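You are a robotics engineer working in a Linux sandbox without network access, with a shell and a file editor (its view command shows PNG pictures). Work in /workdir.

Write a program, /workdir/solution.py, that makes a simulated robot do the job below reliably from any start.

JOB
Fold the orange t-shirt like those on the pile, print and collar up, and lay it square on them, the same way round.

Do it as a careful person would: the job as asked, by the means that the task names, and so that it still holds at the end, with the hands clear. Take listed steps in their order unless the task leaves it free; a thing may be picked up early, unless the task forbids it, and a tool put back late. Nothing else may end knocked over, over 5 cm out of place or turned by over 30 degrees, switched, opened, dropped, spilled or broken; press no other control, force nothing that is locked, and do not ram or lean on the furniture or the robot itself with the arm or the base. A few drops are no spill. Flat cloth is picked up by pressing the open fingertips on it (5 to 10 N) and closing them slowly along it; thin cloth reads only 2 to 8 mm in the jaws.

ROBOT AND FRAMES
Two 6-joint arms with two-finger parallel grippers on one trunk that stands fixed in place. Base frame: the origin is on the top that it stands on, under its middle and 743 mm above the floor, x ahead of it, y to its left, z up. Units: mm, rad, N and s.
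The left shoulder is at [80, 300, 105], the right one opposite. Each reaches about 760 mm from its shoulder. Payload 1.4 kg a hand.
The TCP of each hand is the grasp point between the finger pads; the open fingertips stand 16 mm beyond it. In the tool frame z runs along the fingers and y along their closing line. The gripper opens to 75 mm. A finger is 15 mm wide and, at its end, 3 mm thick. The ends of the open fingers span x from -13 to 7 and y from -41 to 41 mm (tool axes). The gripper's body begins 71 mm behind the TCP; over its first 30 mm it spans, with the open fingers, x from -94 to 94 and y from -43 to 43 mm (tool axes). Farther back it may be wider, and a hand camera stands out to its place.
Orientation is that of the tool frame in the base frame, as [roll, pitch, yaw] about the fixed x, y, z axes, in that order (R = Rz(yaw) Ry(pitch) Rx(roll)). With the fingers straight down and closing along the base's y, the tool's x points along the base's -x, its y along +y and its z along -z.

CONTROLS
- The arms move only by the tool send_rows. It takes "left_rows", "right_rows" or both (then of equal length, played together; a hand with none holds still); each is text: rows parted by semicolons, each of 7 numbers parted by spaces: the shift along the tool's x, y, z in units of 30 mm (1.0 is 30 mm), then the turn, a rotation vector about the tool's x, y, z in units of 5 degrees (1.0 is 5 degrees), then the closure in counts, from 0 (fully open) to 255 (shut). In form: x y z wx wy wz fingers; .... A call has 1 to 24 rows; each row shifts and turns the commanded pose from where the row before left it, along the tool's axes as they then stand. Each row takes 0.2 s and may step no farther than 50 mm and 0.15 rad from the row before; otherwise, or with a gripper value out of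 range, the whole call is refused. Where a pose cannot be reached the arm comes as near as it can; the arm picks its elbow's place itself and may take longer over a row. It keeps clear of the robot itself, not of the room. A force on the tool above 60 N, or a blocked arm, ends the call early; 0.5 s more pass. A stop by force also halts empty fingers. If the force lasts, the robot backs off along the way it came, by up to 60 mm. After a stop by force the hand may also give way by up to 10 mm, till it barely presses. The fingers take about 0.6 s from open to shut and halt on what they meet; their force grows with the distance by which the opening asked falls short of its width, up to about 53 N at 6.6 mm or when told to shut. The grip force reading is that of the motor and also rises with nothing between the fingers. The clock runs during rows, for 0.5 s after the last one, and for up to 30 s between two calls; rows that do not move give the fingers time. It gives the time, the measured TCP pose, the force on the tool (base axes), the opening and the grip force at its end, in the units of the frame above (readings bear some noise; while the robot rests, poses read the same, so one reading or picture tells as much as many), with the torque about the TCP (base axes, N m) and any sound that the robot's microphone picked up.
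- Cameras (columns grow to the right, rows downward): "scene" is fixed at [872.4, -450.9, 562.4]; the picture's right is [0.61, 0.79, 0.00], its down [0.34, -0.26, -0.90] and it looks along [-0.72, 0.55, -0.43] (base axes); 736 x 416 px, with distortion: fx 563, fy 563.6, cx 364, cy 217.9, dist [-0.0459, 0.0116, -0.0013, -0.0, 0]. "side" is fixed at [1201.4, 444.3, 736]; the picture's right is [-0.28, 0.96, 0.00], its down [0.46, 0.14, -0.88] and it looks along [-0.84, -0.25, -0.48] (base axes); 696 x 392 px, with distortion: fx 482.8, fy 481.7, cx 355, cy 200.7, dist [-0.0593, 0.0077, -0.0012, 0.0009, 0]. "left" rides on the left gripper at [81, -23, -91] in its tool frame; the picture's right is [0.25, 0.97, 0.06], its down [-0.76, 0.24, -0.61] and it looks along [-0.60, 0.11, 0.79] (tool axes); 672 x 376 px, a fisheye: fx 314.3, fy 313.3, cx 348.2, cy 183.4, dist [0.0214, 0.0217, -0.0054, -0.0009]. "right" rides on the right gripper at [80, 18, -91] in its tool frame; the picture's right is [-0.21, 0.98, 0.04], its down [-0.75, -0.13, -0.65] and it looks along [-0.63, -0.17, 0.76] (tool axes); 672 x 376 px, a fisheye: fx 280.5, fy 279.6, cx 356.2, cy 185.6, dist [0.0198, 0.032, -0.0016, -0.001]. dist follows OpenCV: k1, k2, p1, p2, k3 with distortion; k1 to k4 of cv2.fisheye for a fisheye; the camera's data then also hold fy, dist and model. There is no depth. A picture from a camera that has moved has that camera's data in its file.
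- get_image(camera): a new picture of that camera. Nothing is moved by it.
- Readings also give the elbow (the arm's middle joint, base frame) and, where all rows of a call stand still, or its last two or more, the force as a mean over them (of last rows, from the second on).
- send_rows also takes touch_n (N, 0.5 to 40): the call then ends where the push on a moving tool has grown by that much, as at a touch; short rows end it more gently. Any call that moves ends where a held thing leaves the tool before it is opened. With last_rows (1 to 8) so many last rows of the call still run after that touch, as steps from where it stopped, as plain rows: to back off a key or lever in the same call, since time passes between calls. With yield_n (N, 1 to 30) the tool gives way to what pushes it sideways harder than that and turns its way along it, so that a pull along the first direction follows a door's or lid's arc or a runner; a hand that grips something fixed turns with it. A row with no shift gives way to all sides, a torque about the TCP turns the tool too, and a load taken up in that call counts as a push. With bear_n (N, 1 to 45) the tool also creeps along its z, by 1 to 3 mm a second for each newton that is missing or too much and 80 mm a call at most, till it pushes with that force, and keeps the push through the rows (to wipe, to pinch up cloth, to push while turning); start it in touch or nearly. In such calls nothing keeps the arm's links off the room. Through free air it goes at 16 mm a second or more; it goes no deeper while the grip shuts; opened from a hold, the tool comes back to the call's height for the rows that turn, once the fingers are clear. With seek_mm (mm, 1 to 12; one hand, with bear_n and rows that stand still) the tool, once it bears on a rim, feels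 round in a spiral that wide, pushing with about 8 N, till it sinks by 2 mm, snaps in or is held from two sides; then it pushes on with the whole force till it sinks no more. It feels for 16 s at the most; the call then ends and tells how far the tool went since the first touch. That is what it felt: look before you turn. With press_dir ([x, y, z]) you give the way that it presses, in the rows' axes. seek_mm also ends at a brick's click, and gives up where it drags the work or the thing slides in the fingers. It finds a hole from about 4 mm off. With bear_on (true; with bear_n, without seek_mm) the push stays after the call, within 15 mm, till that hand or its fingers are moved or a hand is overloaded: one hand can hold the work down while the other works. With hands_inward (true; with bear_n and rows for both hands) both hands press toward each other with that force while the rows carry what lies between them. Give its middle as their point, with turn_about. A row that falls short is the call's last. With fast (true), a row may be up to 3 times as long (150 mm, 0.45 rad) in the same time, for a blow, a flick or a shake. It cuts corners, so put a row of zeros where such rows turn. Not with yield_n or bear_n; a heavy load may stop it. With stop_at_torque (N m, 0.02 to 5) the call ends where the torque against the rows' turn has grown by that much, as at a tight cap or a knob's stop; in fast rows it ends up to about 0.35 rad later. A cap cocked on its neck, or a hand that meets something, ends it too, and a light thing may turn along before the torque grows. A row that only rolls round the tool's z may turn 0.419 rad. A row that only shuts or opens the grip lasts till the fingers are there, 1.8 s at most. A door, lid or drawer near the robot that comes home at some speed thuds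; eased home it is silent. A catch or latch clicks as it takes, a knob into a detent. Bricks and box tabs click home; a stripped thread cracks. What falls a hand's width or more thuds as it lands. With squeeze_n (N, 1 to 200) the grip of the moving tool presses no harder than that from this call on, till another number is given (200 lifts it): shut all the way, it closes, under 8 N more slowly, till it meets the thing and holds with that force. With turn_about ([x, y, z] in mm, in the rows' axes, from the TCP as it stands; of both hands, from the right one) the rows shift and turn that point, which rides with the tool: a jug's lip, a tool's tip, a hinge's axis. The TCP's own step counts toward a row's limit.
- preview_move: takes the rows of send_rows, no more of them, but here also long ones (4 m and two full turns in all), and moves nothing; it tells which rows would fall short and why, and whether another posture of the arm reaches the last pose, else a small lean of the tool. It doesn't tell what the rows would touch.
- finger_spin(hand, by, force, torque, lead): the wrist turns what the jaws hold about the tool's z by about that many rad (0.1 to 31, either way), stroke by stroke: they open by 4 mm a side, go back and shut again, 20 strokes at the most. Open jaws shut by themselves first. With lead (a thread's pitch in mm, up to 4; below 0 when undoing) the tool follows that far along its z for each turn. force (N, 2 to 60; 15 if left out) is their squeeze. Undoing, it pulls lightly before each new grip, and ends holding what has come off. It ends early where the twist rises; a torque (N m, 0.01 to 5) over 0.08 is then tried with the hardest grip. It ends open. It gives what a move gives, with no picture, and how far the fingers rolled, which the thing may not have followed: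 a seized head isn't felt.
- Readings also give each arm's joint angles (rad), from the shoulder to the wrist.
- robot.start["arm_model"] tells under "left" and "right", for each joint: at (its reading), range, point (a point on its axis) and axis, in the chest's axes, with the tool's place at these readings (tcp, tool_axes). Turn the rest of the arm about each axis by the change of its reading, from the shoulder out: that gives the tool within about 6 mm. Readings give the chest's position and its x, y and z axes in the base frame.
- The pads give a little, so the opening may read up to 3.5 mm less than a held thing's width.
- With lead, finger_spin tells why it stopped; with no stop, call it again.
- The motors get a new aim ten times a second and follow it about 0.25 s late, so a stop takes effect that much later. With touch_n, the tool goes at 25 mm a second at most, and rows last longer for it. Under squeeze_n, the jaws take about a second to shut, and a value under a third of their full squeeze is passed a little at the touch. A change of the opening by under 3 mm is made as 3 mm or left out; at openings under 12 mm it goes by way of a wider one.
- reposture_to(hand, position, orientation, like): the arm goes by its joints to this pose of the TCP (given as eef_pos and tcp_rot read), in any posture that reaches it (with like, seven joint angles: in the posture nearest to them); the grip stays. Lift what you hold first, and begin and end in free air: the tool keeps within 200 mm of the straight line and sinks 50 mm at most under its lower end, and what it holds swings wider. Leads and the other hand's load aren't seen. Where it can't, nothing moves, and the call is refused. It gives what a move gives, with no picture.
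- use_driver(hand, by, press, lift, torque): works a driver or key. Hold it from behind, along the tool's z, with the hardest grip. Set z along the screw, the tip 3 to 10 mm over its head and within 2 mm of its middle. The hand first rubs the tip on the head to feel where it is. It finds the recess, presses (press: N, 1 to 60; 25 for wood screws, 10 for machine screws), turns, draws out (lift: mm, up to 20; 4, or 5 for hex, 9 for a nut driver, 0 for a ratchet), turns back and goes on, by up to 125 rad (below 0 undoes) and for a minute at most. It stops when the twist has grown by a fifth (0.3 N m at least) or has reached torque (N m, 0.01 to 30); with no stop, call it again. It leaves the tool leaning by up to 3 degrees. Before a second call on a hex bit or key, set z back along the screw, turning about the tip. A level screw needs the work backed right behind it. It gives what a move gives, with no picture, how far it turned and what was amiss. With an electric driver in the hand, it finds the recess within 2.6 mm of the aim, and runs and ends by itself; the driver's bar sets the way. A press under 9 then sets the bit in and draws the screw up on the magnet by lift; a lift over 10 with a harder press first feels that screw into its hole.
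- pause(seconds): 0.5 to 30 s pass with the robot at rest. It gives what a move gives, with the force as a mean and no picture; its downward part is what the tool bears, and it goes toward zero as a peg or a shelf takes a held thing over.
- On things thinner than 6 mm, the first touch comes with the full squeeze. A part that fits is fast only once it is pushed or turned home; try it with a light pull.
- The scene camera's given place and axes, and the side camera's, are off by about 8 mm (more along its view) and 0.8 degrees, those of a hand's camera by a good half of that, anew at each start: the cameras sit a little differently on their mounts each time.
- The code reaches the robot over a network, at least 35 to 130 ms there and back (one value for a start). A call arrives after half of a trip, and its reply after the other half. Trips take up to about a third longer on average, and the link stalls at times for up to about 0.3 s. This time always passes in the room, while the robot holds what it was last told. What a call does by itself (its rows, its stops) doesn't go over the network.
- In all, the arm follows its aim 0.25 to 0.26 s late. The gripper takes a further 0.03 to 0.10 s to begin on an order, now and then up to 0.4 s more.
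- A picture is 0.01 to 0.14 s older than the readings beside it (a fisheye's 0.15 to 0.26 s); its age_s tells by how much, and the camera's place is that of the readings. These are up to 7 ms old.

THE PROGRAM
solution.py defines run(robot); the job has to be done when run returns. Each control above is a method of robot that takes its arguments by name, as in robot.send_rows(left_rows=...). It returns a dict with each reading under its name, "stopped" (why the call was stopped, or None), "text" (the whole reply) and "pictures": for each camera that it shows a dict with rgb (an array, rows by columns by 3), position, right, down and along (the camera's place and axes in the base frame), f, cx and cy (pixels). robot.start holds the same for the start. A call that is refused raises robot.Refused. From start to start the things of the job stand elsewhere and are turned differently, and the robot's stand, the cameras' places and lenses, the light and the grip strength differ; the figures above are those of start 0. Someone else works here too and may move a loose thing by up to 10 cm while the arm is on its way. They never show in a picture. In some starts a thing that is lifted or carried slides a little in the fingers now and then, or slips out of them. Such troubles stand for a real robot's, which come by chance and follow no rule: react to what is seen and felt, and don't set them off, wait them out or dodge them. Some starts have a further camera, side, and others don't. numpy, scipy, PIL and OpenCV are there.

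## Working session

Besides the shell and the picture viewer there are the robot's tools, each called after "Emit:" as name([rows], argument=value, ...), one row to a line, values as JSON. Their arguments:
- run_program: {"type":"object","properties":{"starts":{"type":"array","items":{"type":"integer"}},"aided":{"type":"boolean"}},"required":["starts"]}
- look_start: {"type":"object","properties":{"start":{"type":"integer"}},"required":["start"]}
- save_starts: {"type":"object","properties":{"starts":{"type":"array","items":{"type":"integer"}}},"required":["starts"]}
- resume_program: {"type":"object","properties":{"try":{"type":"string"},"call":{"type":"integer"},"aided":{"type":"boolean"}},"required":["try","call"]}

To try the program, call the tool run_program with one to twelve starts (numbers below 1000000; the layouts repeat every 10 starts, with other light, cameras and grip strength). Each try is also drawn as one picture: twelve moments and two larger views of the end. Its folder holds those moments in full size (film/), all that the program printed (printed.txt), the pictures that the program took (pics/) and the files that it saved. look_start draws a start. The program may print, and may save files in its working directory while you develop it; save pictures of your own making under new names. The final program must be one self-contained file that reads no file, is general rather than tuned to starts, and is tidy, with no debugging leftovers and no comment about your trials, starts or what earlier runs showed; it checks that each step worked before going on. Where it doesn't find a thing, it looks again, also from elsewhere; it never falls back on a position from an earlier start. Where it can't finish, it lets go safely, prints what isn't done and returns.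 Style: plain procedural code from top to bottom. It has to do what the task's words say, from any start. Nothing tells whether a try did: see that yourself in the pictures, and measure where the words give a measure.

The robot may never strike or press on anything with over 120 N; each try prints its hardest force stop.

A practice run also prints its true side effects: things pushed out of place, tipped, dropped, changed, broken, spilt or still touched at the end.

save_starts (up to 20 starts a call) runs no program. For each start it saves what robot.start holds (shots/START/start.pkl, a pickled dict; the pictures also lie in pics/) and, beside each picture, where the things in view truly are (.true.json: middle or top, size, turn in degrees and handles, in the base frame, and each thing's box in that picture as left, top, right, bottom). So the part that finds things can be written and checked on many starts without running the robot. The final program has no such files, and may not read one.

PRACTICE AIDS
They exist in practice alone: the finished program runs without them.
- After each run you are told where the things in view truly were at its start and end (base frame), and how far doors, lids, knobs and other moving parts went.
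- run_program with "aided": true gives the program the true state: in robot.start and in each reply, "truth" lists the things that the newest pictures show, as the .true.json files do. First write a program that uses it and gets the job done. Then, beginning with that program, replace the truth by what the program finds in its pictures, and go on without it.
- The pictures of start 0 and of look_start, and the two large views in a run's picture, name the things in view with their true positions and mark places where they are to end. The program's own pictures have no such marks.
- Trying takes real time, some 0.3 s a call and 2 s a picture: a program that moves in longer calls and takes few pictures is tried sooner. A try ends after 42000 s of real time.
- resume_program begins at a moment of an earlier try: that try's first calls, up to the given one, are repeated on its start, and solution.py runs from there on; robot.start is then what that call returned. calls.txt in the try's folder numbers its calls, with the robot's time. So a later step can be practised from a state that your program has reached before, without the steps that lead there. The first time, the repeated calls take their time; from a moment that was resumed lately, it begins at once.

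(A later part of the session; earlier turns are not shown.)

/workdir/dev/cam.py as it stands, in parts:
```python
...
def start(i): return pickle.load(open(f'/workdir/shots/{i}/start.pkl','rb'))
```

View /workdir/runs/002_start4/film.png

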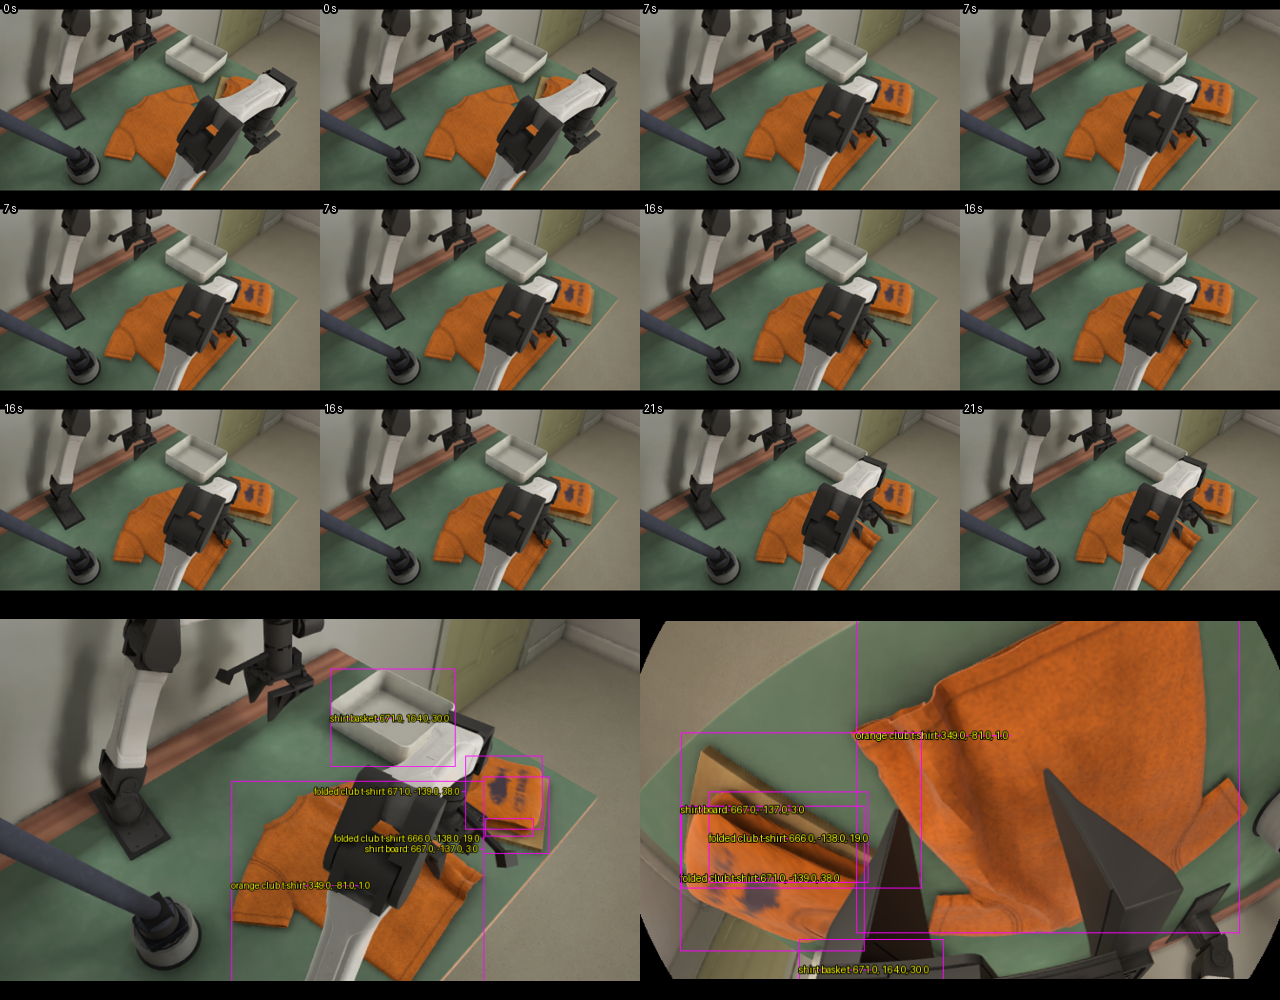

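```bash
cd /workdir; which gcc g++ cc; cat > dev/kin.py <<'E'
import numpy as np
import cv2
from scipy.spatial.transform import Rotation

HANDS = ("left", "right")
BASE = {"left": np.array([60.0, 300.0]), "right": np.array([60.0, -300.0])}
SHOULDER_OUT, SHOULDER_Z, UPPER, FORE, FORE_BEND = 20.0, 104.9, 264.0, 252.2, 0.2405
WRIST_LINK, HAND_LENGTH, HAND_CRANK, TIP = 74.1, 166.2, 44.0, 16.0
Q_LOW = np.array([-2.4, -0.45, 0.25, -1.45, -1.4, -2.02])
Q_HIGH = np.array([2.4, 1.9, 2.9, 1.50, 1.4, 2.02])
JOINT_STIFFNESS = np.array([80.0, 80.0, 80.0, 10.0, 10.0, 10.0]) * 1000
UP = np.array([0.0, 0.0, 1.0])


def unit(v):
    return np.asarray(v, float) / (np.linalg.norm(v) + 1e-12)


def turn(rotvec):
    return cv2.Rodrigues(np.asarray(rotvec, float))[0]


def turn_of(R):
    return Rotation.from_matrix(R).as_rotvec()


def chain(hand, q):
    """TCP place, tool axes, and the points and axes of the six joints."""
    out = np.array([np.cos(q[0]), np.sin(q[0]), 0.0])
    side = np.array([-out[1], out[0], 0.0])
    link = lambda a: np.sin(a) * out + np.cos(a) * UP
    foot = np.array([*BASE[hand], SHOULDER_Z])
    shoulder = foot + SHOULDER_OUT * out
    elbow = shoulder + UPPER * link(q[1])
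    wrist = elbow + FORE * link(q[1] + q[2] - FORE_BEND)
    pitch = q[1] + q[2] + q[3]
    knuckle = wrist + WRIST_LINK * link(pitch)
    hinge = link(pitch + np.pi / 2)
    R = np.column_stack([hinge, side, link(pitch)]) @ turn([q[4], 0, 0]) @ turn([0, 0, q[5]])
    p = knuckle + HAND_LENGTH * R[:, 2] + HAND_CRANK * R[:, 0]
    return p, R, np.array([foot, shoulder, elbow, wrist, knuckle, knuckle]), np.array([UP, side, side, side, hinge, R[:, 2]])


def forward(hand, q):
    return chain(hand, q)[:2]


def inverse(hand, p, R):
    """Joint angles for a tool pose, or None where it is out of reach."""
    knuckle = p - HAND_LENGTH * R[:, 2] - HAND_CRANK * R[:, 0]
    flat = knuckle[:2] - BASE[hand]
    q0 = np.arctan2(flat[1], flat[0])
    out = np.array([np.cos(q0), np.sin(q0), 0.0])
    side = np.array([-out[1], out[0], 0.0])
    pitch = np.arctan2(R[:, 2] @ out, R[2, 2]) % (2 * np.pi)
    a = np.hypot(*flat) - SHOULDER_OUT - WRIST_LINK * np.sin(pitch)
    b = knuckle[2] - SHOULDER_Z - WRIST_LINK * np.cos(pitch)
    cos_bend = (a * a + b * b - UPPER ** 2 - FORE ** 2) / (2 * UPPER * FORE)
    if abs(cos_bend) > 0.985:
        return None
    bend = np.arccos(cos_bend)
    q1 = np.arctan2(a, b) - np.arctan2(FORE * np.sin(bend), UPPER + FORE * cos_bend)
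    q2 = bend + FORE_BEND
    q = np.array([q0, q1, q2, pitch - q1 - q2, -np.arcsin(np.clip(R[:, 2] @ side, -1, 1)),
                  np.arctan2(R[:, 0] @ side, R[:, 1] @ side)])
    return q if np.all(q >= Q_LOW) and np.all(q <= Q_HIGH) else None


def read_joints(reply, hand):
    j = reply[hand + "_joint angles"]
    s = -1.0 if hand == "left" else 1.0
    return np.array([s * j[0], j[1], j[3], j[4], s * (j[5] - np.pi / 2), s * j[6]])


def read_pose(reply, hand):
    return np.array(reply[hand + "_eef_pos"], float), Rotation.from_euler("xyz", reply[hand + "_tcp_rot"]).as_matrix()
E
cd dev; cat > t2.py <<'E'
from kin import *
from cam import *
np.set_printoptions(precision=3,suppress=True)
for i in (0,6):
  s=start(i)
  for h in HANDS:
    q=read_joints(s,h);p,R=read_pose(s,h);p2,R2=forward(h,q)
    print(p-p2,turn_of(R.T@R2),q,inverse(h,p,R))
r={'right_eef_pos':[444.2, -216.2, 15.2],'right_tcp_rot':[-3.114, -0.007, -1.477],'right_joint angles':[0.33, 0.534, 0.0, 1.588, 0.993, 1.585, -1.335]}
h='right';q=read_joints(r,h);p,R=read_pose(r,h);p2,R2=forward(h,q);print(p-p2,turn_of(R.T@R2),q,inverse(h,p,R))
for i in range(20):
  s=start(i)
  for h in HANDS:
    p,R=read_pose(s,h);c=s['pictures'][h]
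    print(i,h,R.T@(c['position']-p),R.T@c['along'],R.T@c['right'],c['cx'],c['cy'])
E
python3 t2.py
```

```text
[0.131 0.065 0.242] [-0.001  0.     0.   ] [-0.007  0.445  1.37   1.346  0.005 -0.007] [-0.006  0.445  1.369  1.347  0.006 -0.007]
[ 0.248  0.134 -0.274] [-0.     0.     0.002] [ 0.007  0.459  1.293  1.414 -0.009  0.003] [ 0.008  0.46   1.293  1.413 -0.009  0.002]
[ 0.193 -0.358  0.107] [-0.001  0.001  0.   ] [-0.208  0.447  1.279  1.435  0.007 -0.206] [-0.208  0.447  1.279  1.434  0.007 -0.207]
[0.188 0.006 0.338] [-0.001  0.001  0.001] [ 0.007  0.466  1.283  1.426 -0.007  0.009] [ 0.008  0.465  1.282  1.426 -0.006  0.008]
[ 0.056 -0.066  0.024] [ 0.002  0.001 -0.   ] [ 0.33   0.534  1.588  0.993  0.014 -1.335] [ 0.329  0.535  1.586  0.995  0.013 -1.335]
0 left [ 80.856 -23.877 -91.048] [-0.598  0.111  0.794] [0.254 0.965 0.057] 348.2 183.4
0 right [ 80.724  18.326 -91.435] [-0.628 -0.172  0.759] [-0.213  0.976  0.044] 356.2 185.6
1 left [ 84.339 -19.596 -94.307] [-0.585  0.114  0.803] [0.224 0.974 0.025] 335.2 193.4
1 right [ 76.64   18.765 -94.667] [-0.656 -0.128  0.744] [-0.245  0.968 -0.05 ] 336.6 187.8
2 left [ 82.83  -23.911 -94.454] [-0.573  0.137  0.808] [0.268 0.963 0.027] 345.1 197.1
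2 right [ 81.072  20.943 -94.634] [-0.658 -0.163  0.735] [-0.197  0.979  0.041] 329.7 189.7
3 left [ 83.876 -20.103 -96.075] [-0.597  0.169  0.784] [ 0.182  0.981 -0.073] 337.9 186.4
3 right [ 78.045  20.546 -94.994] [-0.679 -0.099  0.727] [-0.249  0.963 -0.101] 340.2 177.1
4 left [ 74.763 -19.34  -91.209] [-0.593  0.072  0.802] [0.17  0.985 0.038] 343.1 185.1
4 right [ 83.207  18.137 -95.895] [-0.587 -0.148  0.796] [-0.294  0.955 -0.039] 336.4 181.2
5 left [ 81.649 -20.004 -92.556] [-0.586  0.094  0.804] [0.219 0.975 0.046] 339.2 188.3
5 right [ 82.692  20.867 -95.509] [-0.694 -0.154  0.703] [-0.155  0.986  0.063] 345.9 194.4
6 left [ 82.719 -17.656 -91.082] [-0.605  0.072  0.793] [0.22  0.972 0.079] 333.7 187.1
6 right [ 84.451  14.276 -93.668] [-0.598 -0.099  0.795] [-0.153  0.988  0.007] 335.2 181.3
7 left [ 84.848 -12.29  -95.599] [-0.7    0.13   0.702] [0.25  0.966 0.07 ] 332.1 184.8
7 right [ 75.353  19.909 -93.511] [-0.599 -0.109  0.793] [-0.173  0.985  0.005] 342.3 185.9
8 left [ 72.492 -19.297 -91.174] [-0.679  0.107  0.726] [0.25  0.964 0.091] 336.4 178.1
8 right [ 89.179  11.142 -96.847] [-0.607 -0.118  0.786] [-0.274  0.959 -0.068] 335.2 186.7
9 left [ 74.552 -18.419 -92.536] [-0.685  0.175  0.707] [ 0.209  0.977 -0.039] 328.1 193.4
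9 right [ 81.536  11.285 -93.488] [-0.664 -0.171  0.728] [-0.166  0.983  0.08 ] 356.2 182.8
10 left [ 74.751 -12.156 -91.73 ] [-0.648  0.193  0.737] [ 0.186  0.978 -0.092] 338.7 196.6
10 right [ 84.397  17.971 -94.469] [-0.641 -0.08   0.764] [-0.096  0.995  0.024] 328.9 191.3
11 left [ 77.36  -16.12  -95.775] [-0.7    0.099  0.707] [0.162 0.987 0.022] 338.8 176.7
11 right [ 82.52   11.929 -91.862] [-0.589 -0.136  0.797] [-0.139  0.988  0.066] 340.5 191.9
12 left [ 74.127 -13.594 -90.973] [-0.674  0.166  0.72 ] [0.264 0.964 0.025] 338.0 199.3
12 right [ 79.431  10.944 -96.581] [-0.585 -0.096  0.805] [-0.25   0.966 -0.067] 333.0 192.3
13 left [ 77.365 -19.106 -95.581] [-0.616  0.135  0.776] [ 0.176  0.984 -0.031] 340.3 198.5
13 right [ 84.351  13.227 -91.907] [-0.612 -0.128  0.78 ] [-0.177  0.984  0.022] 352.3 184.4
14 left [ 82.21  -16.475 -94.206] [-0.713  0.091  0.695] [ 0.095  0.995 -0.033] 336.7 183.2
14 right [ 83.806  21.127 -93.75 ] [-0.609 -0.111  0.785] [-0.206  0.978 -0.021] 346.6 191.3
15 left [ 76.114 -10.707 -90.955] [-0.623  0.068  0.779] [0.216 0.972 0.088] 349.2 194.8
15 right [ 85.534  22.089 -96.108] [-0.596 -0.152  0.788] [-0.153  0.985  0.074] 346.9 180.9
16 left [ 79.728 -11.451 -91.061] [-0.632  0.155  0.759] [ 0.224  0.975 -0.012] 337.6 196.1
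16 right [ 79.223  21.588 -92.67 ] [-0.586 -0.154  0.795] [-0.21   0.977  0.034] 337.6 182.5
17 left [ 85.827 -15.683 -95.253] [-0.67   0.14   0.729] [ 0.156  0.987 -0.045] 319.3 185.4
17 right [ 84.971  14.313 -97.008] [-0.686 -0.085  0.723] [-0.181  0.982 -0.056] 355.0 183.3
18 left [ 81.228 -22.995 -93.126] [-0.666  0.165  0.728] [0.248 0.969 0.007] 327.1 193.1
18 right [ 76.974  18.034 -94.213] [-0.628 -0.165  0.761] [-0.232  0.973  0.019] 339.4 190.1
19 left [ 81.51  -21.96  -95.886] [-0.659  0.185  0.729] [0.272 0.962 0.002] 324.9 193.0
19 right [ 76.778  10.368 -91.841] [-0.651 -0.153  0.743] [-0.148  0.986  0.073] 356.2 186.9which: no gcc in (/usr/local/sbin:/usr/local/bin:/usr/sbin:/usr/bin:/sbin:/bin)
which: no g++ in (/usr/local/sbin:/usr/local/bin:/usr/sbin:/usr/bin:/sbin:/bin)
which: no cc in (/usr/local/sbin:/usr/local/bin:/usr/sbin:/usr/bin:/sbin:/bin)
```

```bash
cd /workdir/dev; cat > mot.py <<'E'


def rows_text(pose, path):
    """Rows that lead the commanded pose through the (place, axes, opening) entries of a path."""
    p, R = pose
    rows = []
    for p1, R1, opening in path:
        step = [*(R.T @ (p1 - p) / 30), *(np.degrees(turn_of(R.T @ R1)) / 5)]
        rows.append(" ".join("%.5f" % v for v in step) + " %d" % round(np.clip(255 * (1 - opening / 75), 0, 255)))
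        p, R = p1, R1
    return ";".join(rows)


def begin(robot):
    reply = robot.start
    return {"robot": robot, "reply": reply, "aim": {h: read_pose(reply, h) for h in HANDS},
            "opening": {h: reply[h + "_gripper_width"] if reply[h + "_gripper_width"] > 20 else 0.0 for h in HANDS}}


def follow(rig, paths, **options):
    """Plays paths of equal length on one or both hands. Tells whether they ran to their end."""
    count = len(next(iter(paths.values())))
    for first in range(0, count, 24):
        part = {h: path[first:first + 24] for h, path in paths.items()}
        rows = {h + "_rows": rows_text(rig["aim"][h], path) for h, path in part.items()}
        rig["reply"] = rig["robot"].send_rows(**rows, **options)
        for h, path in part.items():
            rig["aim"][h], rig["opening"][h] = path[-1][:2], path[-1][2]
            if rig["reply"]["stopped"]:
                rig["aim"][h] = read_pose(rig["reply"], h)
        if rig["reply"]["stopped"]:
            print("STOP", rig["reply"]["stopped"])
            return False
    return True


def swing(rig, goals, openings=None, pace=2.0):
    """Moves hands through free air, joint by joint, to the given joint angles."""
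    now = {h: read_joints(rig["reply"], h) for h in goals}
    for count in range(2, 80):
        ease = np.interp(np.arange(1, count + 1) / count, [0, 0.2, 0.8, 1], [0, 0.15, 0.88, 1])
        paths = {h: [(*forward(h, now[h] + t * (goals[h] - now[h])), (openings or {}).get(h, rig["opening"][h])) for t in ease] for h in goals}
        if all(largest_step(rig["aim"][h], path) < pace for h, path in paths.items()):
            break
    return follow(rig, paths, **({"fast": True} if pace > 0.99 else {}))


def largest_step(pose, path):
    poses = [pose] + path
    return max(max(np.linalg.norm(b[0] - a[0]) / 50, np.linalg.norm(turn_of(a[1].T @ b[1])) / 0.15) for a, b in zip(poses, poses[1:]))
E
cat > dbg.py <<'E'

import time, pickle
T0 = time.time()
LOG = []
np.set_printoptions(precision=3, suppress=True, linewidth=200)
def thing(r, name):
    c = [t for t in r.get('truth', []) if name in t['name']]
    return max(c, key=lambda t: t['centre'][2]) if c else None
def snap(rig, cams, tag=''):
    for c in cams:
        try: r = rig['robot'].get_image(camera=c)
        except Exception as e:
            print('no pic', c, e); continue
        p = dict(r['pictures'][c]); p['png'] = cv2.imencode('.jpg', p.pop('rgb')[:, :, ::-1], [1, 96])[1]
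        LOG.append(dict(tag=tag, cam=c, pic=p, truth=r.get('truth'), reply={k: v for k, v in rig['reply'].items() if k not in ('pictures', 'text')}))
    pickle.dump(LOG, open('log.pkl', 'wb'))
def say(rig, tag, hands=HANDS):
    r = rig['reply']
    print('== %s clock %.1f real %.0f' % (tag, r['clock'], time.time() - T0))
    for h in hands:
        p, R = read_pose(r, h)
        print('   ', h, p, 'off', (p - rig['aim'][h][0]).round(1), np.degrees(turn_of(rig['aim'][h][1].T @ R)).round(1), 'F', r[h + '_ft_force'], 'w', r[h + '_gripper_width'], r[h + '_grasp_force'])
    t = thing(r, 'orange')
    if t: print('    shirt', t['centre'], 'own', np.array(t['own_corners']).astype(int).tolist(), 'neck', t['neck'], 'top', t['top_z'], t['lies_open'], {k: v for k, v in t.items() if k not in ('name','centre','own_corners','neck','top_z','lies_open','corners','box')})
E
cat > e_survey.py <<'E'

from scipy.optimize import least_squares
def run(robot):
    rig = begin(robot)
    s = robot.start
    shirt = np.array(thing(s, 'orange')['centre']); pile = np.array(thing(s, 'folded')['centre'])
    rng = np.random.default_rng(0)
    for h in HANDS:
        p, R = read_pose(s, h); c = s['pictures'][h]
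        mp = R.T @ (c['position'] - p); mR = R.T @ np.column_stack([c['right'], c['down'], c['along']])
        home = read_joints(s, h)
        snap(rig, [h], 'home')
        for k, roll in enumerate([-1.9, -1.9, -1.5, -0.8, 0, 0, 0.8, 1.5, 1.9, 1.9]):
            tgt = shirt + [*rng.normal(0, 30, 2), 0]
            if k in (1, 8) and np.linalg.norm(pile[:2] - BASE[h]) < 680: tgt = (shirt + 2 * pile) / 3
            H = [520, 400, 250, 300, 220, 330, 230, 350, 280, 500][k]
            def res(q):
                p, R = forward(h, q); cp = p + R @ mp; cR = R @ mR
                d = unit(cR.T @ (tgt - cp))
                return np.r_[(cp[:2] - tgt[:2]) / 300, (cp[2] - H) / 40, d[0] * 2, (d[1] + 0.15) * 4, (q[5] - roll) * 5, max(0, 110 - p[2]) / 5]
            d = tgt[:2] - BASE[h]
            lo = Q_LOW.copy(); lo[1] = 0
            q = least_squares(res, [np.arctan2(d[1], d[0]), .3, 1.2, 1.3, 0, roll], bounds=(lo, Q_HIGH)).x
            swing(rig, {h: q}, {h: [75, 0, 30][k % 3]})
            say(rig, 'view', [h]); print(q)
            snap(rig, [h], 'view')
        swing(rig, {h: home}, {h: 75})
    snap(rig, ['scene', 'side'])
E
cat kin.py mot.py dbg.py e_survey.py > ../solution.py
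```

```text
(no output)
```

Emit:
run_program(starts=[3,8,14], aided=true)

```text
start 3: the program crashed; ended at 28 s after 32 calls; force stops 0; side effects: none; picture: runs/003_start3/film.png
truly, at the start (base frame, mm): orange club t-shirt middle [316.0, 165.0, -7.0], its own corners (two of the hem, then the upper outer ends) [[563.0, 224.0, -8.0], [426.0, 4.0, -8.0], [135.0, -10.0, -8.0], [311.0, 415.0, -7.0]], the middle of its top edge [149.0, 233.0, -8.0], 100% lying open; folded club t-shirt middle [602.0, 398.0, 31.0]; folded club t-shirt middle [598.0, 396.0, 12.0]; shirt board middle [598.0, 397.0, -4.0], turned 75.0 degrees; shirt basket middle [360.0, 562.0, 23.0], turned 59.0 degrees
truly, at the end (base frame, mm): orange club t-shirt middle [316.0, 165.0, -7.0], its own corners (two of the hem, then the upper outer ends) [[563.0, 224.0, -8.0], [426.0, 4.0, -8.0], [135.0, -10.0, -8.0], [311.0, 415.0, -7.0]], the middle of its top edge [149.0, 233.0, -8.0], 100% lying open; folded club t-shirt middle [602.0, 398.0, 31.0]; folded club t-shirt middle [598.0, 396.0, 12.0]; shirt board middle [598.0, 397.0, -4.0], turned 75.0 degrees; shirt basket middle [360.0, 562.0, 23.0], turned 59.0 degrees
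242  1.384 -0.52   1.9  ]
== view clock 17.2 real 19
    left [353.3 110.8 374.2] off [ 1.4 -3.  -3.4] [ 0.1 -0.5  0.5] F [-0.2, -0.7, 1.3] w 74.8 0.0
    shirt [316.0, 165.0, -7.0] own [[563, 224, -8], [426, 4, -8], [135, -10, -8], [311, 415, -7]] neck [149.0, 233.0, -8.0] top 13.0 1.0 {}
[-0.922  0.     1.084  1.5   -0.531  1.912]
== view clock 24.0 real 24
    right [224.2  89.9 408. ] off [ 1.2  0.9 -1. ] [-0.1 -0.   0.3] F [-0.5, 2.5, 2.0] w 75.0 0.0
    shirt [316.0, 165.0, -7.0] own [[563, 224, -8], [426, 4, -8], [135, -10, -8], [311, 415, -7]] neck [149.0, 233.0, -8.0] top 13.0 1.0 {}
[ 1.528  0.352  0.666  1.5    0.781 -1.923]
== view clock 25.5 real 26
    right [257.5 145.1 278.8] off [-1.   1.3 -0.7] [-0.   0.1 -0.1] F [-0.2, -0.3, 0.5] w 0.0 37.2
    shirt [316.0, 165.0, -7.0] own [[563, 224, -8], [426, 4, -8], [135, -10, -8], [311, 415, -7]] neck [149.0, 233.0, -8.0] top 13.0 1.0 {}
[ 1.433  0.62   0.68   1.5    0.67  -1.906]
== view clock 26.9 real 27
    right [285.8 158.3 213.6] off [-35.3  -1.1  82. ] [  7.8  -0.4 -11.8] F [-1.3, 1.0, -0.7] w 30.0 0.1
    shirt [316.0, 165.0, -7.0] own [[563, 224, -8], [426, 4, -8], [135, -10, -8], [311, 415, -7]] neck [149.0, 233.0, -8.0] top 13.0 1.0 {}
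[ 1.319  1.058  0.463  1.5    0.68  -1.504]
== view clock 27.7 real 29
    right [257.7 136.4 277.2] off [15.  69.  76.8] [ 11.   -5.4 -44.1] F [0.2, -1.7, -1.8] w 75.0 0.0
    shirt [316.0, 165.0, -7.0] own [[563, 224, -8], [426, 4, -8], [135, -10, -8], [311, 415, -7]] neck [149.0, 233.0, -8.0] top 13.0 1.0 {}
[ 1.438  0.575  1.018  1.5    0.709 -0.815]
Traceback (most recent call last):
  File "solution.py", line 174, in run
    swing(rig, {h: q}, {h: [75, 0, 30][k % 3]})
    ~~~~~^^^^^^^^^^^^^^^^^^^^^^^^^^^^^^^^^^^^^^
  File "solution.py", line 121, in swing
    return follow(rig, paths, **({"fast": True} if pace > 0.99 else {}))
  File "solution.py", line 102, in follow
    rig["reply"] = rig["robot"].send_rows(**rows, **options)
                   ~~~~~~~~~~~~~~~~~~~~~~^^^^^^^^^^^^^^^^^^^
Refused: row 1 steps farther than a row can; nothing moved

start 8: the program crashed; ended at 28 s after 32 calls; force stops 0; side effects: none; picture: runs/003_start8/film.png
truly, at the start (base frame, mm): orange club t-shirt middle [321.0, 184.0, -6.0], its own corners (two of the hem, then the upper outer ends) [[575.0, 197.0, -6.0], [409.0, -55.0, -6.0], [109.0, 47.0, -5.0], [363.0, 432.0, -5.0]], the middle of its top edge [170.0, 283.0, -6.0], 100% lying open; folded club t-shirt middle [587.0, 413.0, 33.0]; folded club t-shirt middle [583.0, 410.0, 14.0]; shirt board middle [583.0, 411.0, -2.0], turned 81.0 degrees; shirt basket middle [332.0, 605.0, 25.0], turned 64.0 degrees
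truly, at the end (base frame, mm): orange club t-shirt middle [321.0, 184.0, -6.0], its own corners (two of the hem, then the upper outer ends) [[575.0, 197.0, -6.0], [409.0, -55.0, -6.0], [109.0, 47.0, -5.0], [363.0, 432.0, -5.0]], the middle of its top edge [170.0, 283.0, -6.0], 100% lying open; folded club t-shirt middle [587.0, 413.0, 33.0]; folded club t-shirt middle [583.0, 410.0, 14.0]; shirt board middle [583.0, 411.0, -2.0], turned 81.0 degrees; shirt basket middle [332.0, 605.0, 25.0], turned 64.0 degrees
 1.323  1.238 -0.599  1.9  ]
== view clock 17.0 real 18
    left [375.7 155.5 384.5] off [ 2.6 -2.  -3.5] [ 0.3 -0.2  0.1] F [0.0, -0.1, -1.0] w 74.8 0.0
    shirt [321.0, 184.0, -6.0] own [[575, 197, -6], [409, -55, -6], [109, 47, -5], [363, 432, -5]] neck [170.0, 283.0, -6.0] top 0.0 1.0 {}
[-0.829  0.     1.097  1.5   -0.661  1.918]
== view clock 23.7 real 24
    right [212.3  95.2 392.9] off [ 0.6  0.6 -2.2] [-0.1  0.   0.2] F [0.4, -1.8, -2.6] w 75.1 0.2
    shirt [321.0, 184.0, -6.0] own [[575, 197, -6], [409, -55, -6], [109, 47, -5], [363, 432, -5]] neck [170.0, 283.0, -6.0] top 0.0 1.0 {}
[ 1.538  0.337  0.701  1.5    0.701 -1.922]
== view clock 25.3 real 26
    right [241.5 144.9 268.8] off [-1.6  0.7 -1.2] [-0.1  0.2 -0.4] F [-0.3, 1.8, 0.5] w 0.0 38.6
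    shirt [321.0, 184.0, -6.0] own [[575, 197, -6], [409, -55, -6], [109, 47, -5], [363, 432, -5]] neck [170.0, 283.0, -6.0] top 0.0 1.0 {}
[ 1.449  0.592  0.724  1.5    0.595 -1.906]
== view clock 26.6 real 27
    right [271.2 165.3 196.3] off [-31.1  -5.6  73.1] [  5.6  -0.1 -12.2] F [0.4, 1.4, -0.4] w 30.0 0.1
    shirt [321.0, 184.0, -6.0] own [[575, 197, -6], [409, -55, -6], [109, 47, -5], [363, 432, -5]] neck [170.0, 283.0, -6.0] top 0.0 1.0 {}
[ 1.343  1.063  0.445  1.5    0.598 -1.504]
== view clock 27.5 real 28
    right [247.2 143.1 256. ] off [20.7 51.3 63.8] [  7.9  -3.7 -45.4] F [0.9, 2.6, 2.1] w 74.8 0.1
    shirt [321.0, 184.0, -6.0] own [[575, 197, -6], [409, -55, -6], [109, 47, -5], [363, 432, -5]] neck [170.0, 283.0, -6.0] top 0.0 1.0 {}
[ 1.462  0.631  0.913  1.5    0.624 -0.815]
Traceback (most recent call last):
  File "solution.py", line 174, in run
    swing(rig, {h: q}, {h: [75, 0, 30][k % 3]})
    ~~~~~^^^^^^^^^^^^^^^^^^^^^^^^^^^^^^^^^^^^^^
  File "solution.py", line 121, in swing
    return follow(rig, paths, **({"fast": True} if pace > 0.99 else {}))
  File "solution.py", line 102, in follow
    rig["reply"] = rig["robot"].send_rows(**rows, **options)
                   ~~~~~~~~~~~~~~~~~~~~~~^^^^^^^^^^^^^^^^^^^
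Refused: row 1 steps farther than a row can; nothing moved

start 14: the program ran to its end; ended at 37 s after 46 calls; force stops 0; side effects: none; picture: runs/003_start14/film.png
truly, at the start (base frame, mm): orange club t-shirt middle [327.0, -59.0, -1.0], its own corners (two of the hem, then the upper outer ends) [[504.0, -242.0, -1.0], [205.0, -282.0, -1.0], [86.0, 11.0, 0.0], [542.0, 72.0, 0.0]], the middle of its top edge [304.0, 120.0, -1.0], 100% lying open; shirt basket middle [671.0, 164.0, 30.0], turned 9.0 degrees; folded club t-shirt middle [671.0, -139.0, 38.0]; folded club t-shirt middle [666.0, -138.0, 19.0]; shirt board middle [667.0, -137.0, 3.0], turned 31.0 degrees
truly, at the end (base frame, mm): orange club t-shirt middle [327.0, -59.0, -1.0], its own corners (two of the hem, then the upper outer ends) [[504.0, -242.0, -1.0], [205.0, -282.0, -1.0], [86.0, 11.0, 0.0], [542.0, 72.0, 0.0]], the middle of its top edge [304.0, 120.0, -1.0], 100% lying open; shirt basket middle [671.0, 164.0, 30.0], turned 9.0 degrees; folded club t-shirt middle [671.0, -139.0, 38.0]; folded club t-shirt middle [666.0, -138.0, 19.0]; shirt board middle [667.0, -137.0, 3.0], turned 31.0 degrees
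[ 0.708  0.553  0.761  1.5    0.603 -1.906]
== view clock 24.4 real 26
    right [338.  -34.7 124.1] off [ 1.4 -1.9 -1.8] [-0.2  0.2 -0.2] F [1.2, 1.4, 0.8] w 29.9 0.0
    shirt [327.0, -59.0, -1.0] own [[504, -242, -1], [205, -282, -1], [86, 11, 0], [542, 72, 0]] neck [304.0, 120.0, -1.0] top 5.0 1.0 {}
[ 1.082  0.475  1.405  1.38   0.505 -1.5  ]
== view clock 25.9 real 28
    right [260.2 -89.1 181.7] off [ 1.7  0.  -4.2] [-0.1 -0.2  0.2] F [0.8, 0.4, 1.2] w 75.0 0.1
    shirt [327.0, -59.0, -1.0] own [[504, -242, -1], [205, -282, -1], [86, 11, 0], [542, 72, 0]] neck [304.0, 120.0, -1.0] top 5.0 1.0 {}
[ 1.226  0.177  1.579  1.5    0.562 -0.809]
== view clock 28.2 real 30
    right [310.2 -78.8 112.3] off [-2.7 -1.1 -0.3] [ 0.4 -0.  -0.4] F [-1.1, -2.0, -0.9] w 0.0 38.7
    shirt [327.0, -59.0, -1.0] own [[504, -242, -1], [205, -282, -1], [86, 11, 0], [542, 72, 0]] neck [304.0, 120.0, -1.0] top 5.0 1.0 {}
[ 0.621  0.543  1.224  1.5   -0.202  0.003]
== view clock 29.4 real 31
    right [ 259.9 -125.3  232.4] off [4.1 0.8 2.1] [ 0.  -0.2 -0.7] F [1.3, 0.7, 0.4] w 29.9 0.1
    shirt [327.0, -59.0, -1.0] own [[504, -242, -1], [205, -282, -1], [86, 11, 0], [542, 72, 0]] neck [304.0, 120.0, -1.0] top 5.0 1.0 {}
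[ 0.312  0.     1.541  1.5   -0.673  0.057]
== view clock 30.9 real 33
    right [332.8 -60.8 113. ] off [-0.7  2.6  3. ] [-0.4  0.2 -0.1] F [-0.8, 0.2, 0.3] w 74.6 0.0
    shirt [327.0, -59.0, -1.0] own [[504, -242, -1], [205, -282, -1], [86, 11, 0], [542, 72, 0]] neck [304.0, 120.0, -1.0] top 5.0 1.0 {}
[ 0.451  0.604  1.237  1.5   -0.398  0.801]
== view clock 32.3 real 35
    right [333.1 -76.9 223.6] off [ 1.   2.7 -1.9] [ 0.3 -0.2 -0.4] F [1.4, 0.3, 0.1] w 0.0 38.6
    shirt [327.0, -59.0, -1.0] own [[504, -242, -1], [205, -282, -1], [86, 11, 0], [542, 72, 0]] neck [304.0, 120.0, -1.0] top 5.0 1.0 {}
[ 0.328  0.206  1.372  1.5   -0.522  1.5  ]
== view clock 33.6 real 36
    right [ 543.5 -133.9  157.5] off [2.9 3.1 1.6] [-0.1  0.1 -0.5] F [-3.0, -0.5, -0.4] w 29.9 0.1
    shirt [327.0, -59.0, -1.0] own [[504, -242, -1], [205, -282, -1], [86, 11, 0], [542, 72, 0]] neck [304.0, 120.0, -1.0] top 5.0 1.0 {}
[ 0.105  0.669  0.988  1.246 -0.464  1.9  ]
== view clock 35.1 real 38
    right [330.6 -77.2 369.2] off [ 3.6  1.7 -0.8] [-0.5 -0.3 -0.1] F [-0.6, 0.5, 0.2] w 74.8 0.1
    shirt [327.0, -59.0, -1.0] own [[504, -242, -1], [205, -282, -1], [86, 11, 0], [542, 72, 0]] neck [304.0, 120.0, -1.0] top 5.0 1.0 {}
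[ 0.348  0.     1.101  1.5   -0.506  1.909]
```

```bash
cd /workdir/runs; ls; for d in 00[3-9]*; do tail -n 4 $d/printed.txt | head -1; ls -la --time-style=full-iso $d/film.png; done; grep -v shirt 003*/printed.txt | head -60
```

```text
002_start4
003_start14
003_start3
003_start8
== view clock 35.1 real 38
-rw-r--r-- 1 agent agent 1150697 1970-01-01 00:00:00.000000000 +0000 003_start14/film.png
           ~~~~~~~~~~~~^^
-rw-r--r-- 1 agent agent 899297 1970-01-01 00:00:00.000000000 +0000 003_start3/film.png
           ~~~~~~~~~~~~^^
-rw-r--r-- 1 agent agent 997896 1970-01-01 00:00:00.000000000 +0000 003_start8/film.png
003_start14/printed.txt:== view clock 2.1 real 2
003_start14/printed.txt:    left [297.2  10.2 389.5] off [ 5.2  1.1 -4.1] [ 0.  -0.3 -0.2] F [2.6, -0.2, 1.9] w 75.0 0.1
003_start14/printed.txt:[-0.522  0.12   0.958  1.5    0.678 -1.911]
003_start14/printed.txt:== view clock 3.2 real 4
003_start14/printed.txt:    left [346.  -45.2 264.8] off [ 2.7  0.3 -9.5] [-0.4  0.2 -0.4] F [1.2, -0.7, 0.9] w 0.0 35.3
003_start14/printed.txt:[-0.594  0.453  0.911  1.5    0.598 -1.9  ]
003_start14/printed.txt:== view clock 4.2 real 5
003_start14/printed.txt:    left [313.6 -39.5 125.6] off [ 2.  -2.   1.3] [ 0.7 -0.2 -0. ] F [1.3, -1.0, 0.6] w 29.9 0.1
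003_start14/printed.txt:[-0.602  0.49   1.455  1.155  0.65  -1.5  ]
003_start14/printed.txt:== view clock 5.3 real 7
003_start14/printed.txt:    left [339.4  21.  177.9] off [-0.8  1.7 -0.6] [ 0.1 -0.6  0.3] F [0.3, -0.4, 0.3] w 75.0 0.0
003_start14/printed.txt:[-0.441  0.576  1.128  1.5    0.727 -0.808]
003_start14/printed.txt:== view clock 7.2 real 9
003_start14/printed.txt:    left [274.2 -27.3 123.6] off [ 1.7 -1.7  2. ] [ 0.5 -1.  -0.1] F [1.0, -0.4, 0.7] w 0.0 39.2
003_start14/printed.txt:[-0.877  0.66   0.982  1.5    0.271 -0.006]
003_start14/printed.txt:== view clock 8.4 real 10
003_start14/printed.txt:    left [219.9  72.1 235.5] off [ 0.4  0.9 -3.6] [-0.4  0.3 -0.1] F [0.8, -0.3, 0.1] w 29.9 0.0
003_start14/printed.txt:[-0.529  0.058  1.488  1.5    0.765 -0.059]
003_start14/printed.txt:== view clock 11.1 real 13
003_start14/printed.txt:    left [236.6 -47.8 113. ] off [-0.7  2.5  0.8] [ 0.2  0.1 -0.2] F [0.0, 1.7, -0.5] w 74.8 0.1
003_start14/printed.txt:[-1.416  0.711  1.145  1.5   -0.609  0.805]
003_start14/printed.txt:== view clock 12.5 real 14
003_start14/printed.txt:    left [262.1 -63.2 223.4] off [ 0.3 -0.9 -2.7] [ 0.6  0.1 -0.1] F [0.0, -1.8, 0.3] w 0.0 39.2
003_start14/printed.txt:[-1.414  0.462  1.131  1.5   -0.722  1.505]
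003_start14/printed.txt:== view clock 13.6 real 16
003_start14/printed.txt:    left [302.1 -75.3 156.7] off [ 0.2 -0.8  2.4] [ 0.   0.1 -0.1] F [-0.8, -0.3, 0.6] w 29.9 0.0
003_start14/printed.txt:[-1.3    0.465  1.375  1.187 -0.643  1.9  ]
003_start14/printed.txt:== view clock 14.8 real 17
003_start14/printed.txt:    left [269.9  14.3 375.3] off [-1.7 -5.6 -2.9] [ 0.  -0.1 -0.3] F [0.0, 1.5, -0.5] w 74.6 0.0
003_start14/printed.txt:[-1.349  0.035  1.137  1.5   -0.761  1.916]
003_start14/printed.txt:== view clock 21.7 real 23
003_start14/printed.txt:    right [255.  -16.  398.4] off [ 1.9  0.2 -3. ] [-0.3  0.1  0.1] F [0.4, -0.7, -2.0] w 75.0 0.1
003_start14/printed.txt:[ 1.372  0.     1.047  1.5    0.648 -1.921]
003_start14/printed.txt:== view clock 23.1 real 25
003_start14/printed.txt:    right [ 488.1 -102.6  273.8] off [-0.7 -0.3 -3.1] [0.1 0.2 0.1] F [0.8, 1.3, 1.0] w 0.0 39.4
003_start14/printed.txt:[ 0.708  0.553  0.761  1.5    0.603 -1.906]
003_start14/printed.txt:== view clock 24.4 real 26
003_start14/printed.txt:    right [338.  -34.7 124.1] off [ 1.4 -1.9 -1.8] [-0.2  0.2 -0.2] F [1.2, 1.4, 0.8] w 29.9 0.0
003_start14/printed.txt:[ 1.082  0.475  1.405  1.38   0.505 -1.5  ]
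003_start14/printed.txt:== view clock 25.9 real 28
003_start14/printed.txt:    right [260.2 -89.1 181.7] off [ 1.7  0.  -4.2] [-0.1 -0.2  0.2] F [0.8, 0.4, 1.2] w 75.0 0.1
003_start14/printed.txt:[ 1.226  0.177  1.579  1.5    0.562 -0.809]
003_start14/printed.txt:== view clock 28.2 real 30
003_start14/printed.txt:    right [310.2 -78.8 112.3] off [-2.7 -1.1 -0.3] [ 0.4 -0.  -0.4] F [-1.1, -2.0, -0.9] w 0.0 38.7
003_start14/printed.txt:[ 0.621  0.543  1.224  1.5   -0.202  0.003]
003_start14/printed.txt:== view clock 29.4 real 31
003_start14/printed.txt:    right [ 259.9 -125.3  232.4] off [4.1 0.8 2.1] [ 0.  -0.2 -0.7] F [1.3, 0.7, 0.4] w 29.9 0.1
003_start14/printed.txt:[ 0.312  0.     1.541  1.5   -0.673  0.057]
003_start14/printed.txt:== view clock 30.9 real 33
003_start14/printed.txt:    right [332.8 -60.8 113. ] off [-0.7  2.6  3. ] [-0.4  0.2 -0.1] F [-0.8, 0.2, 0.3] w 74.6 0.0
003_start14/printed.txt:[ 0.451  0.604  1.237  1.5   -0.398  0.801]
003_start14/printed.txt:== view clock 32.3 real 35
003_start14/printed.txt:    right [333.1 -76.9 223.6] off [ 1.   2.7 -1.9] [ 0.3 -0.2 -0.4] F [1.4, 0.3, 0.1] w 0.0 38.6
003_start14/printed.txt:[ 0.328  0.206  1.372  1.5   -0.522  1.5  ]
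003_start14/printed.txt:== view clock 33.6 real 36
003_start14/printed.txt:    right [ 543.5 -133.9  157.5] off [2.9 3.1 1.6] [-0.1  0.1 -0.5] F [-3.0, -0.5, -0.4] w 29.9 0.1
003_start14/printed.txt:[ 0.105  0.669  0.988  1.246 -0.464  1.9  ]
003_start14/printed.txt:== view clock 35.1 real 38
003_start14/printed.txt:    right [330.6 -77.2 369.2] off [ 3.6  1.7 -0.8] [-0.5 -0.3 -0.1] F [-0.6, 0.5, 0.2] w 74.8 0.1
003_start14/printed.txt:[ 0.348  0.     1.101  1.5   -0.506  1.909]
```

```bash
cd /workdir/dev; cat > lg.py <<'E'
import pickle,cv2,numpy as np,glob,sys
def load(run):
    d=glob.glob(f'/workdir/runs/{run}')[0]
    L=pickle.load(open(glob.glob(d+'/**/log.pkl',recursive=True)[0],'rb'))
    for e in L:
        if 'pic' in e: e['pic']['rgb']=cv2.imdecode(e['pic']['png'],1)[:,:,::-1].copy()
    return L
def sheet(ims,n,out='/workdir/v/a.jpg',size=None):
    if size: ims=[cv2.resize(i,size,interpolation=cv2.INTER_AREA) for i in ims]
    ims=list(ims)+[ims[0]*0]*(-len(ims)%n)
    cv2.imwrite(out,np.vstack([np.hstack(ims[k:k+n]) for k in range(0,len(ims),n)])[:,:,::-1],[1,88])
def label(im,t,s=0.8):
    im=np.ascontiguousarray(im).copy();cv2.putText(im,str(t),(5,int(28*s)),0,s,(255,255,0),2 if s>0.6 else 1);return im
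if __name__=='__main__':
    cams=sys.argv[2].split(',');n=int(sys.argv[3]);w=int(sys.argv[4])
    tags=sys.argv[5].split(',') if len(sys.argv)>5 else None
    ims=[label(e['pic']['rgb'],f"{i} {e['tag']}") for r in sys.argv[1].split(',') for i,e in enumerate(load(r)) if e.get('cam') in cams and (not tags or any(t in e['tag'] for t in tags))]
    sheet(ims,n,size=(w,w*9//16))
E
python3 lg.py 003_start14 left 4 420
```

```text
(no output)
```

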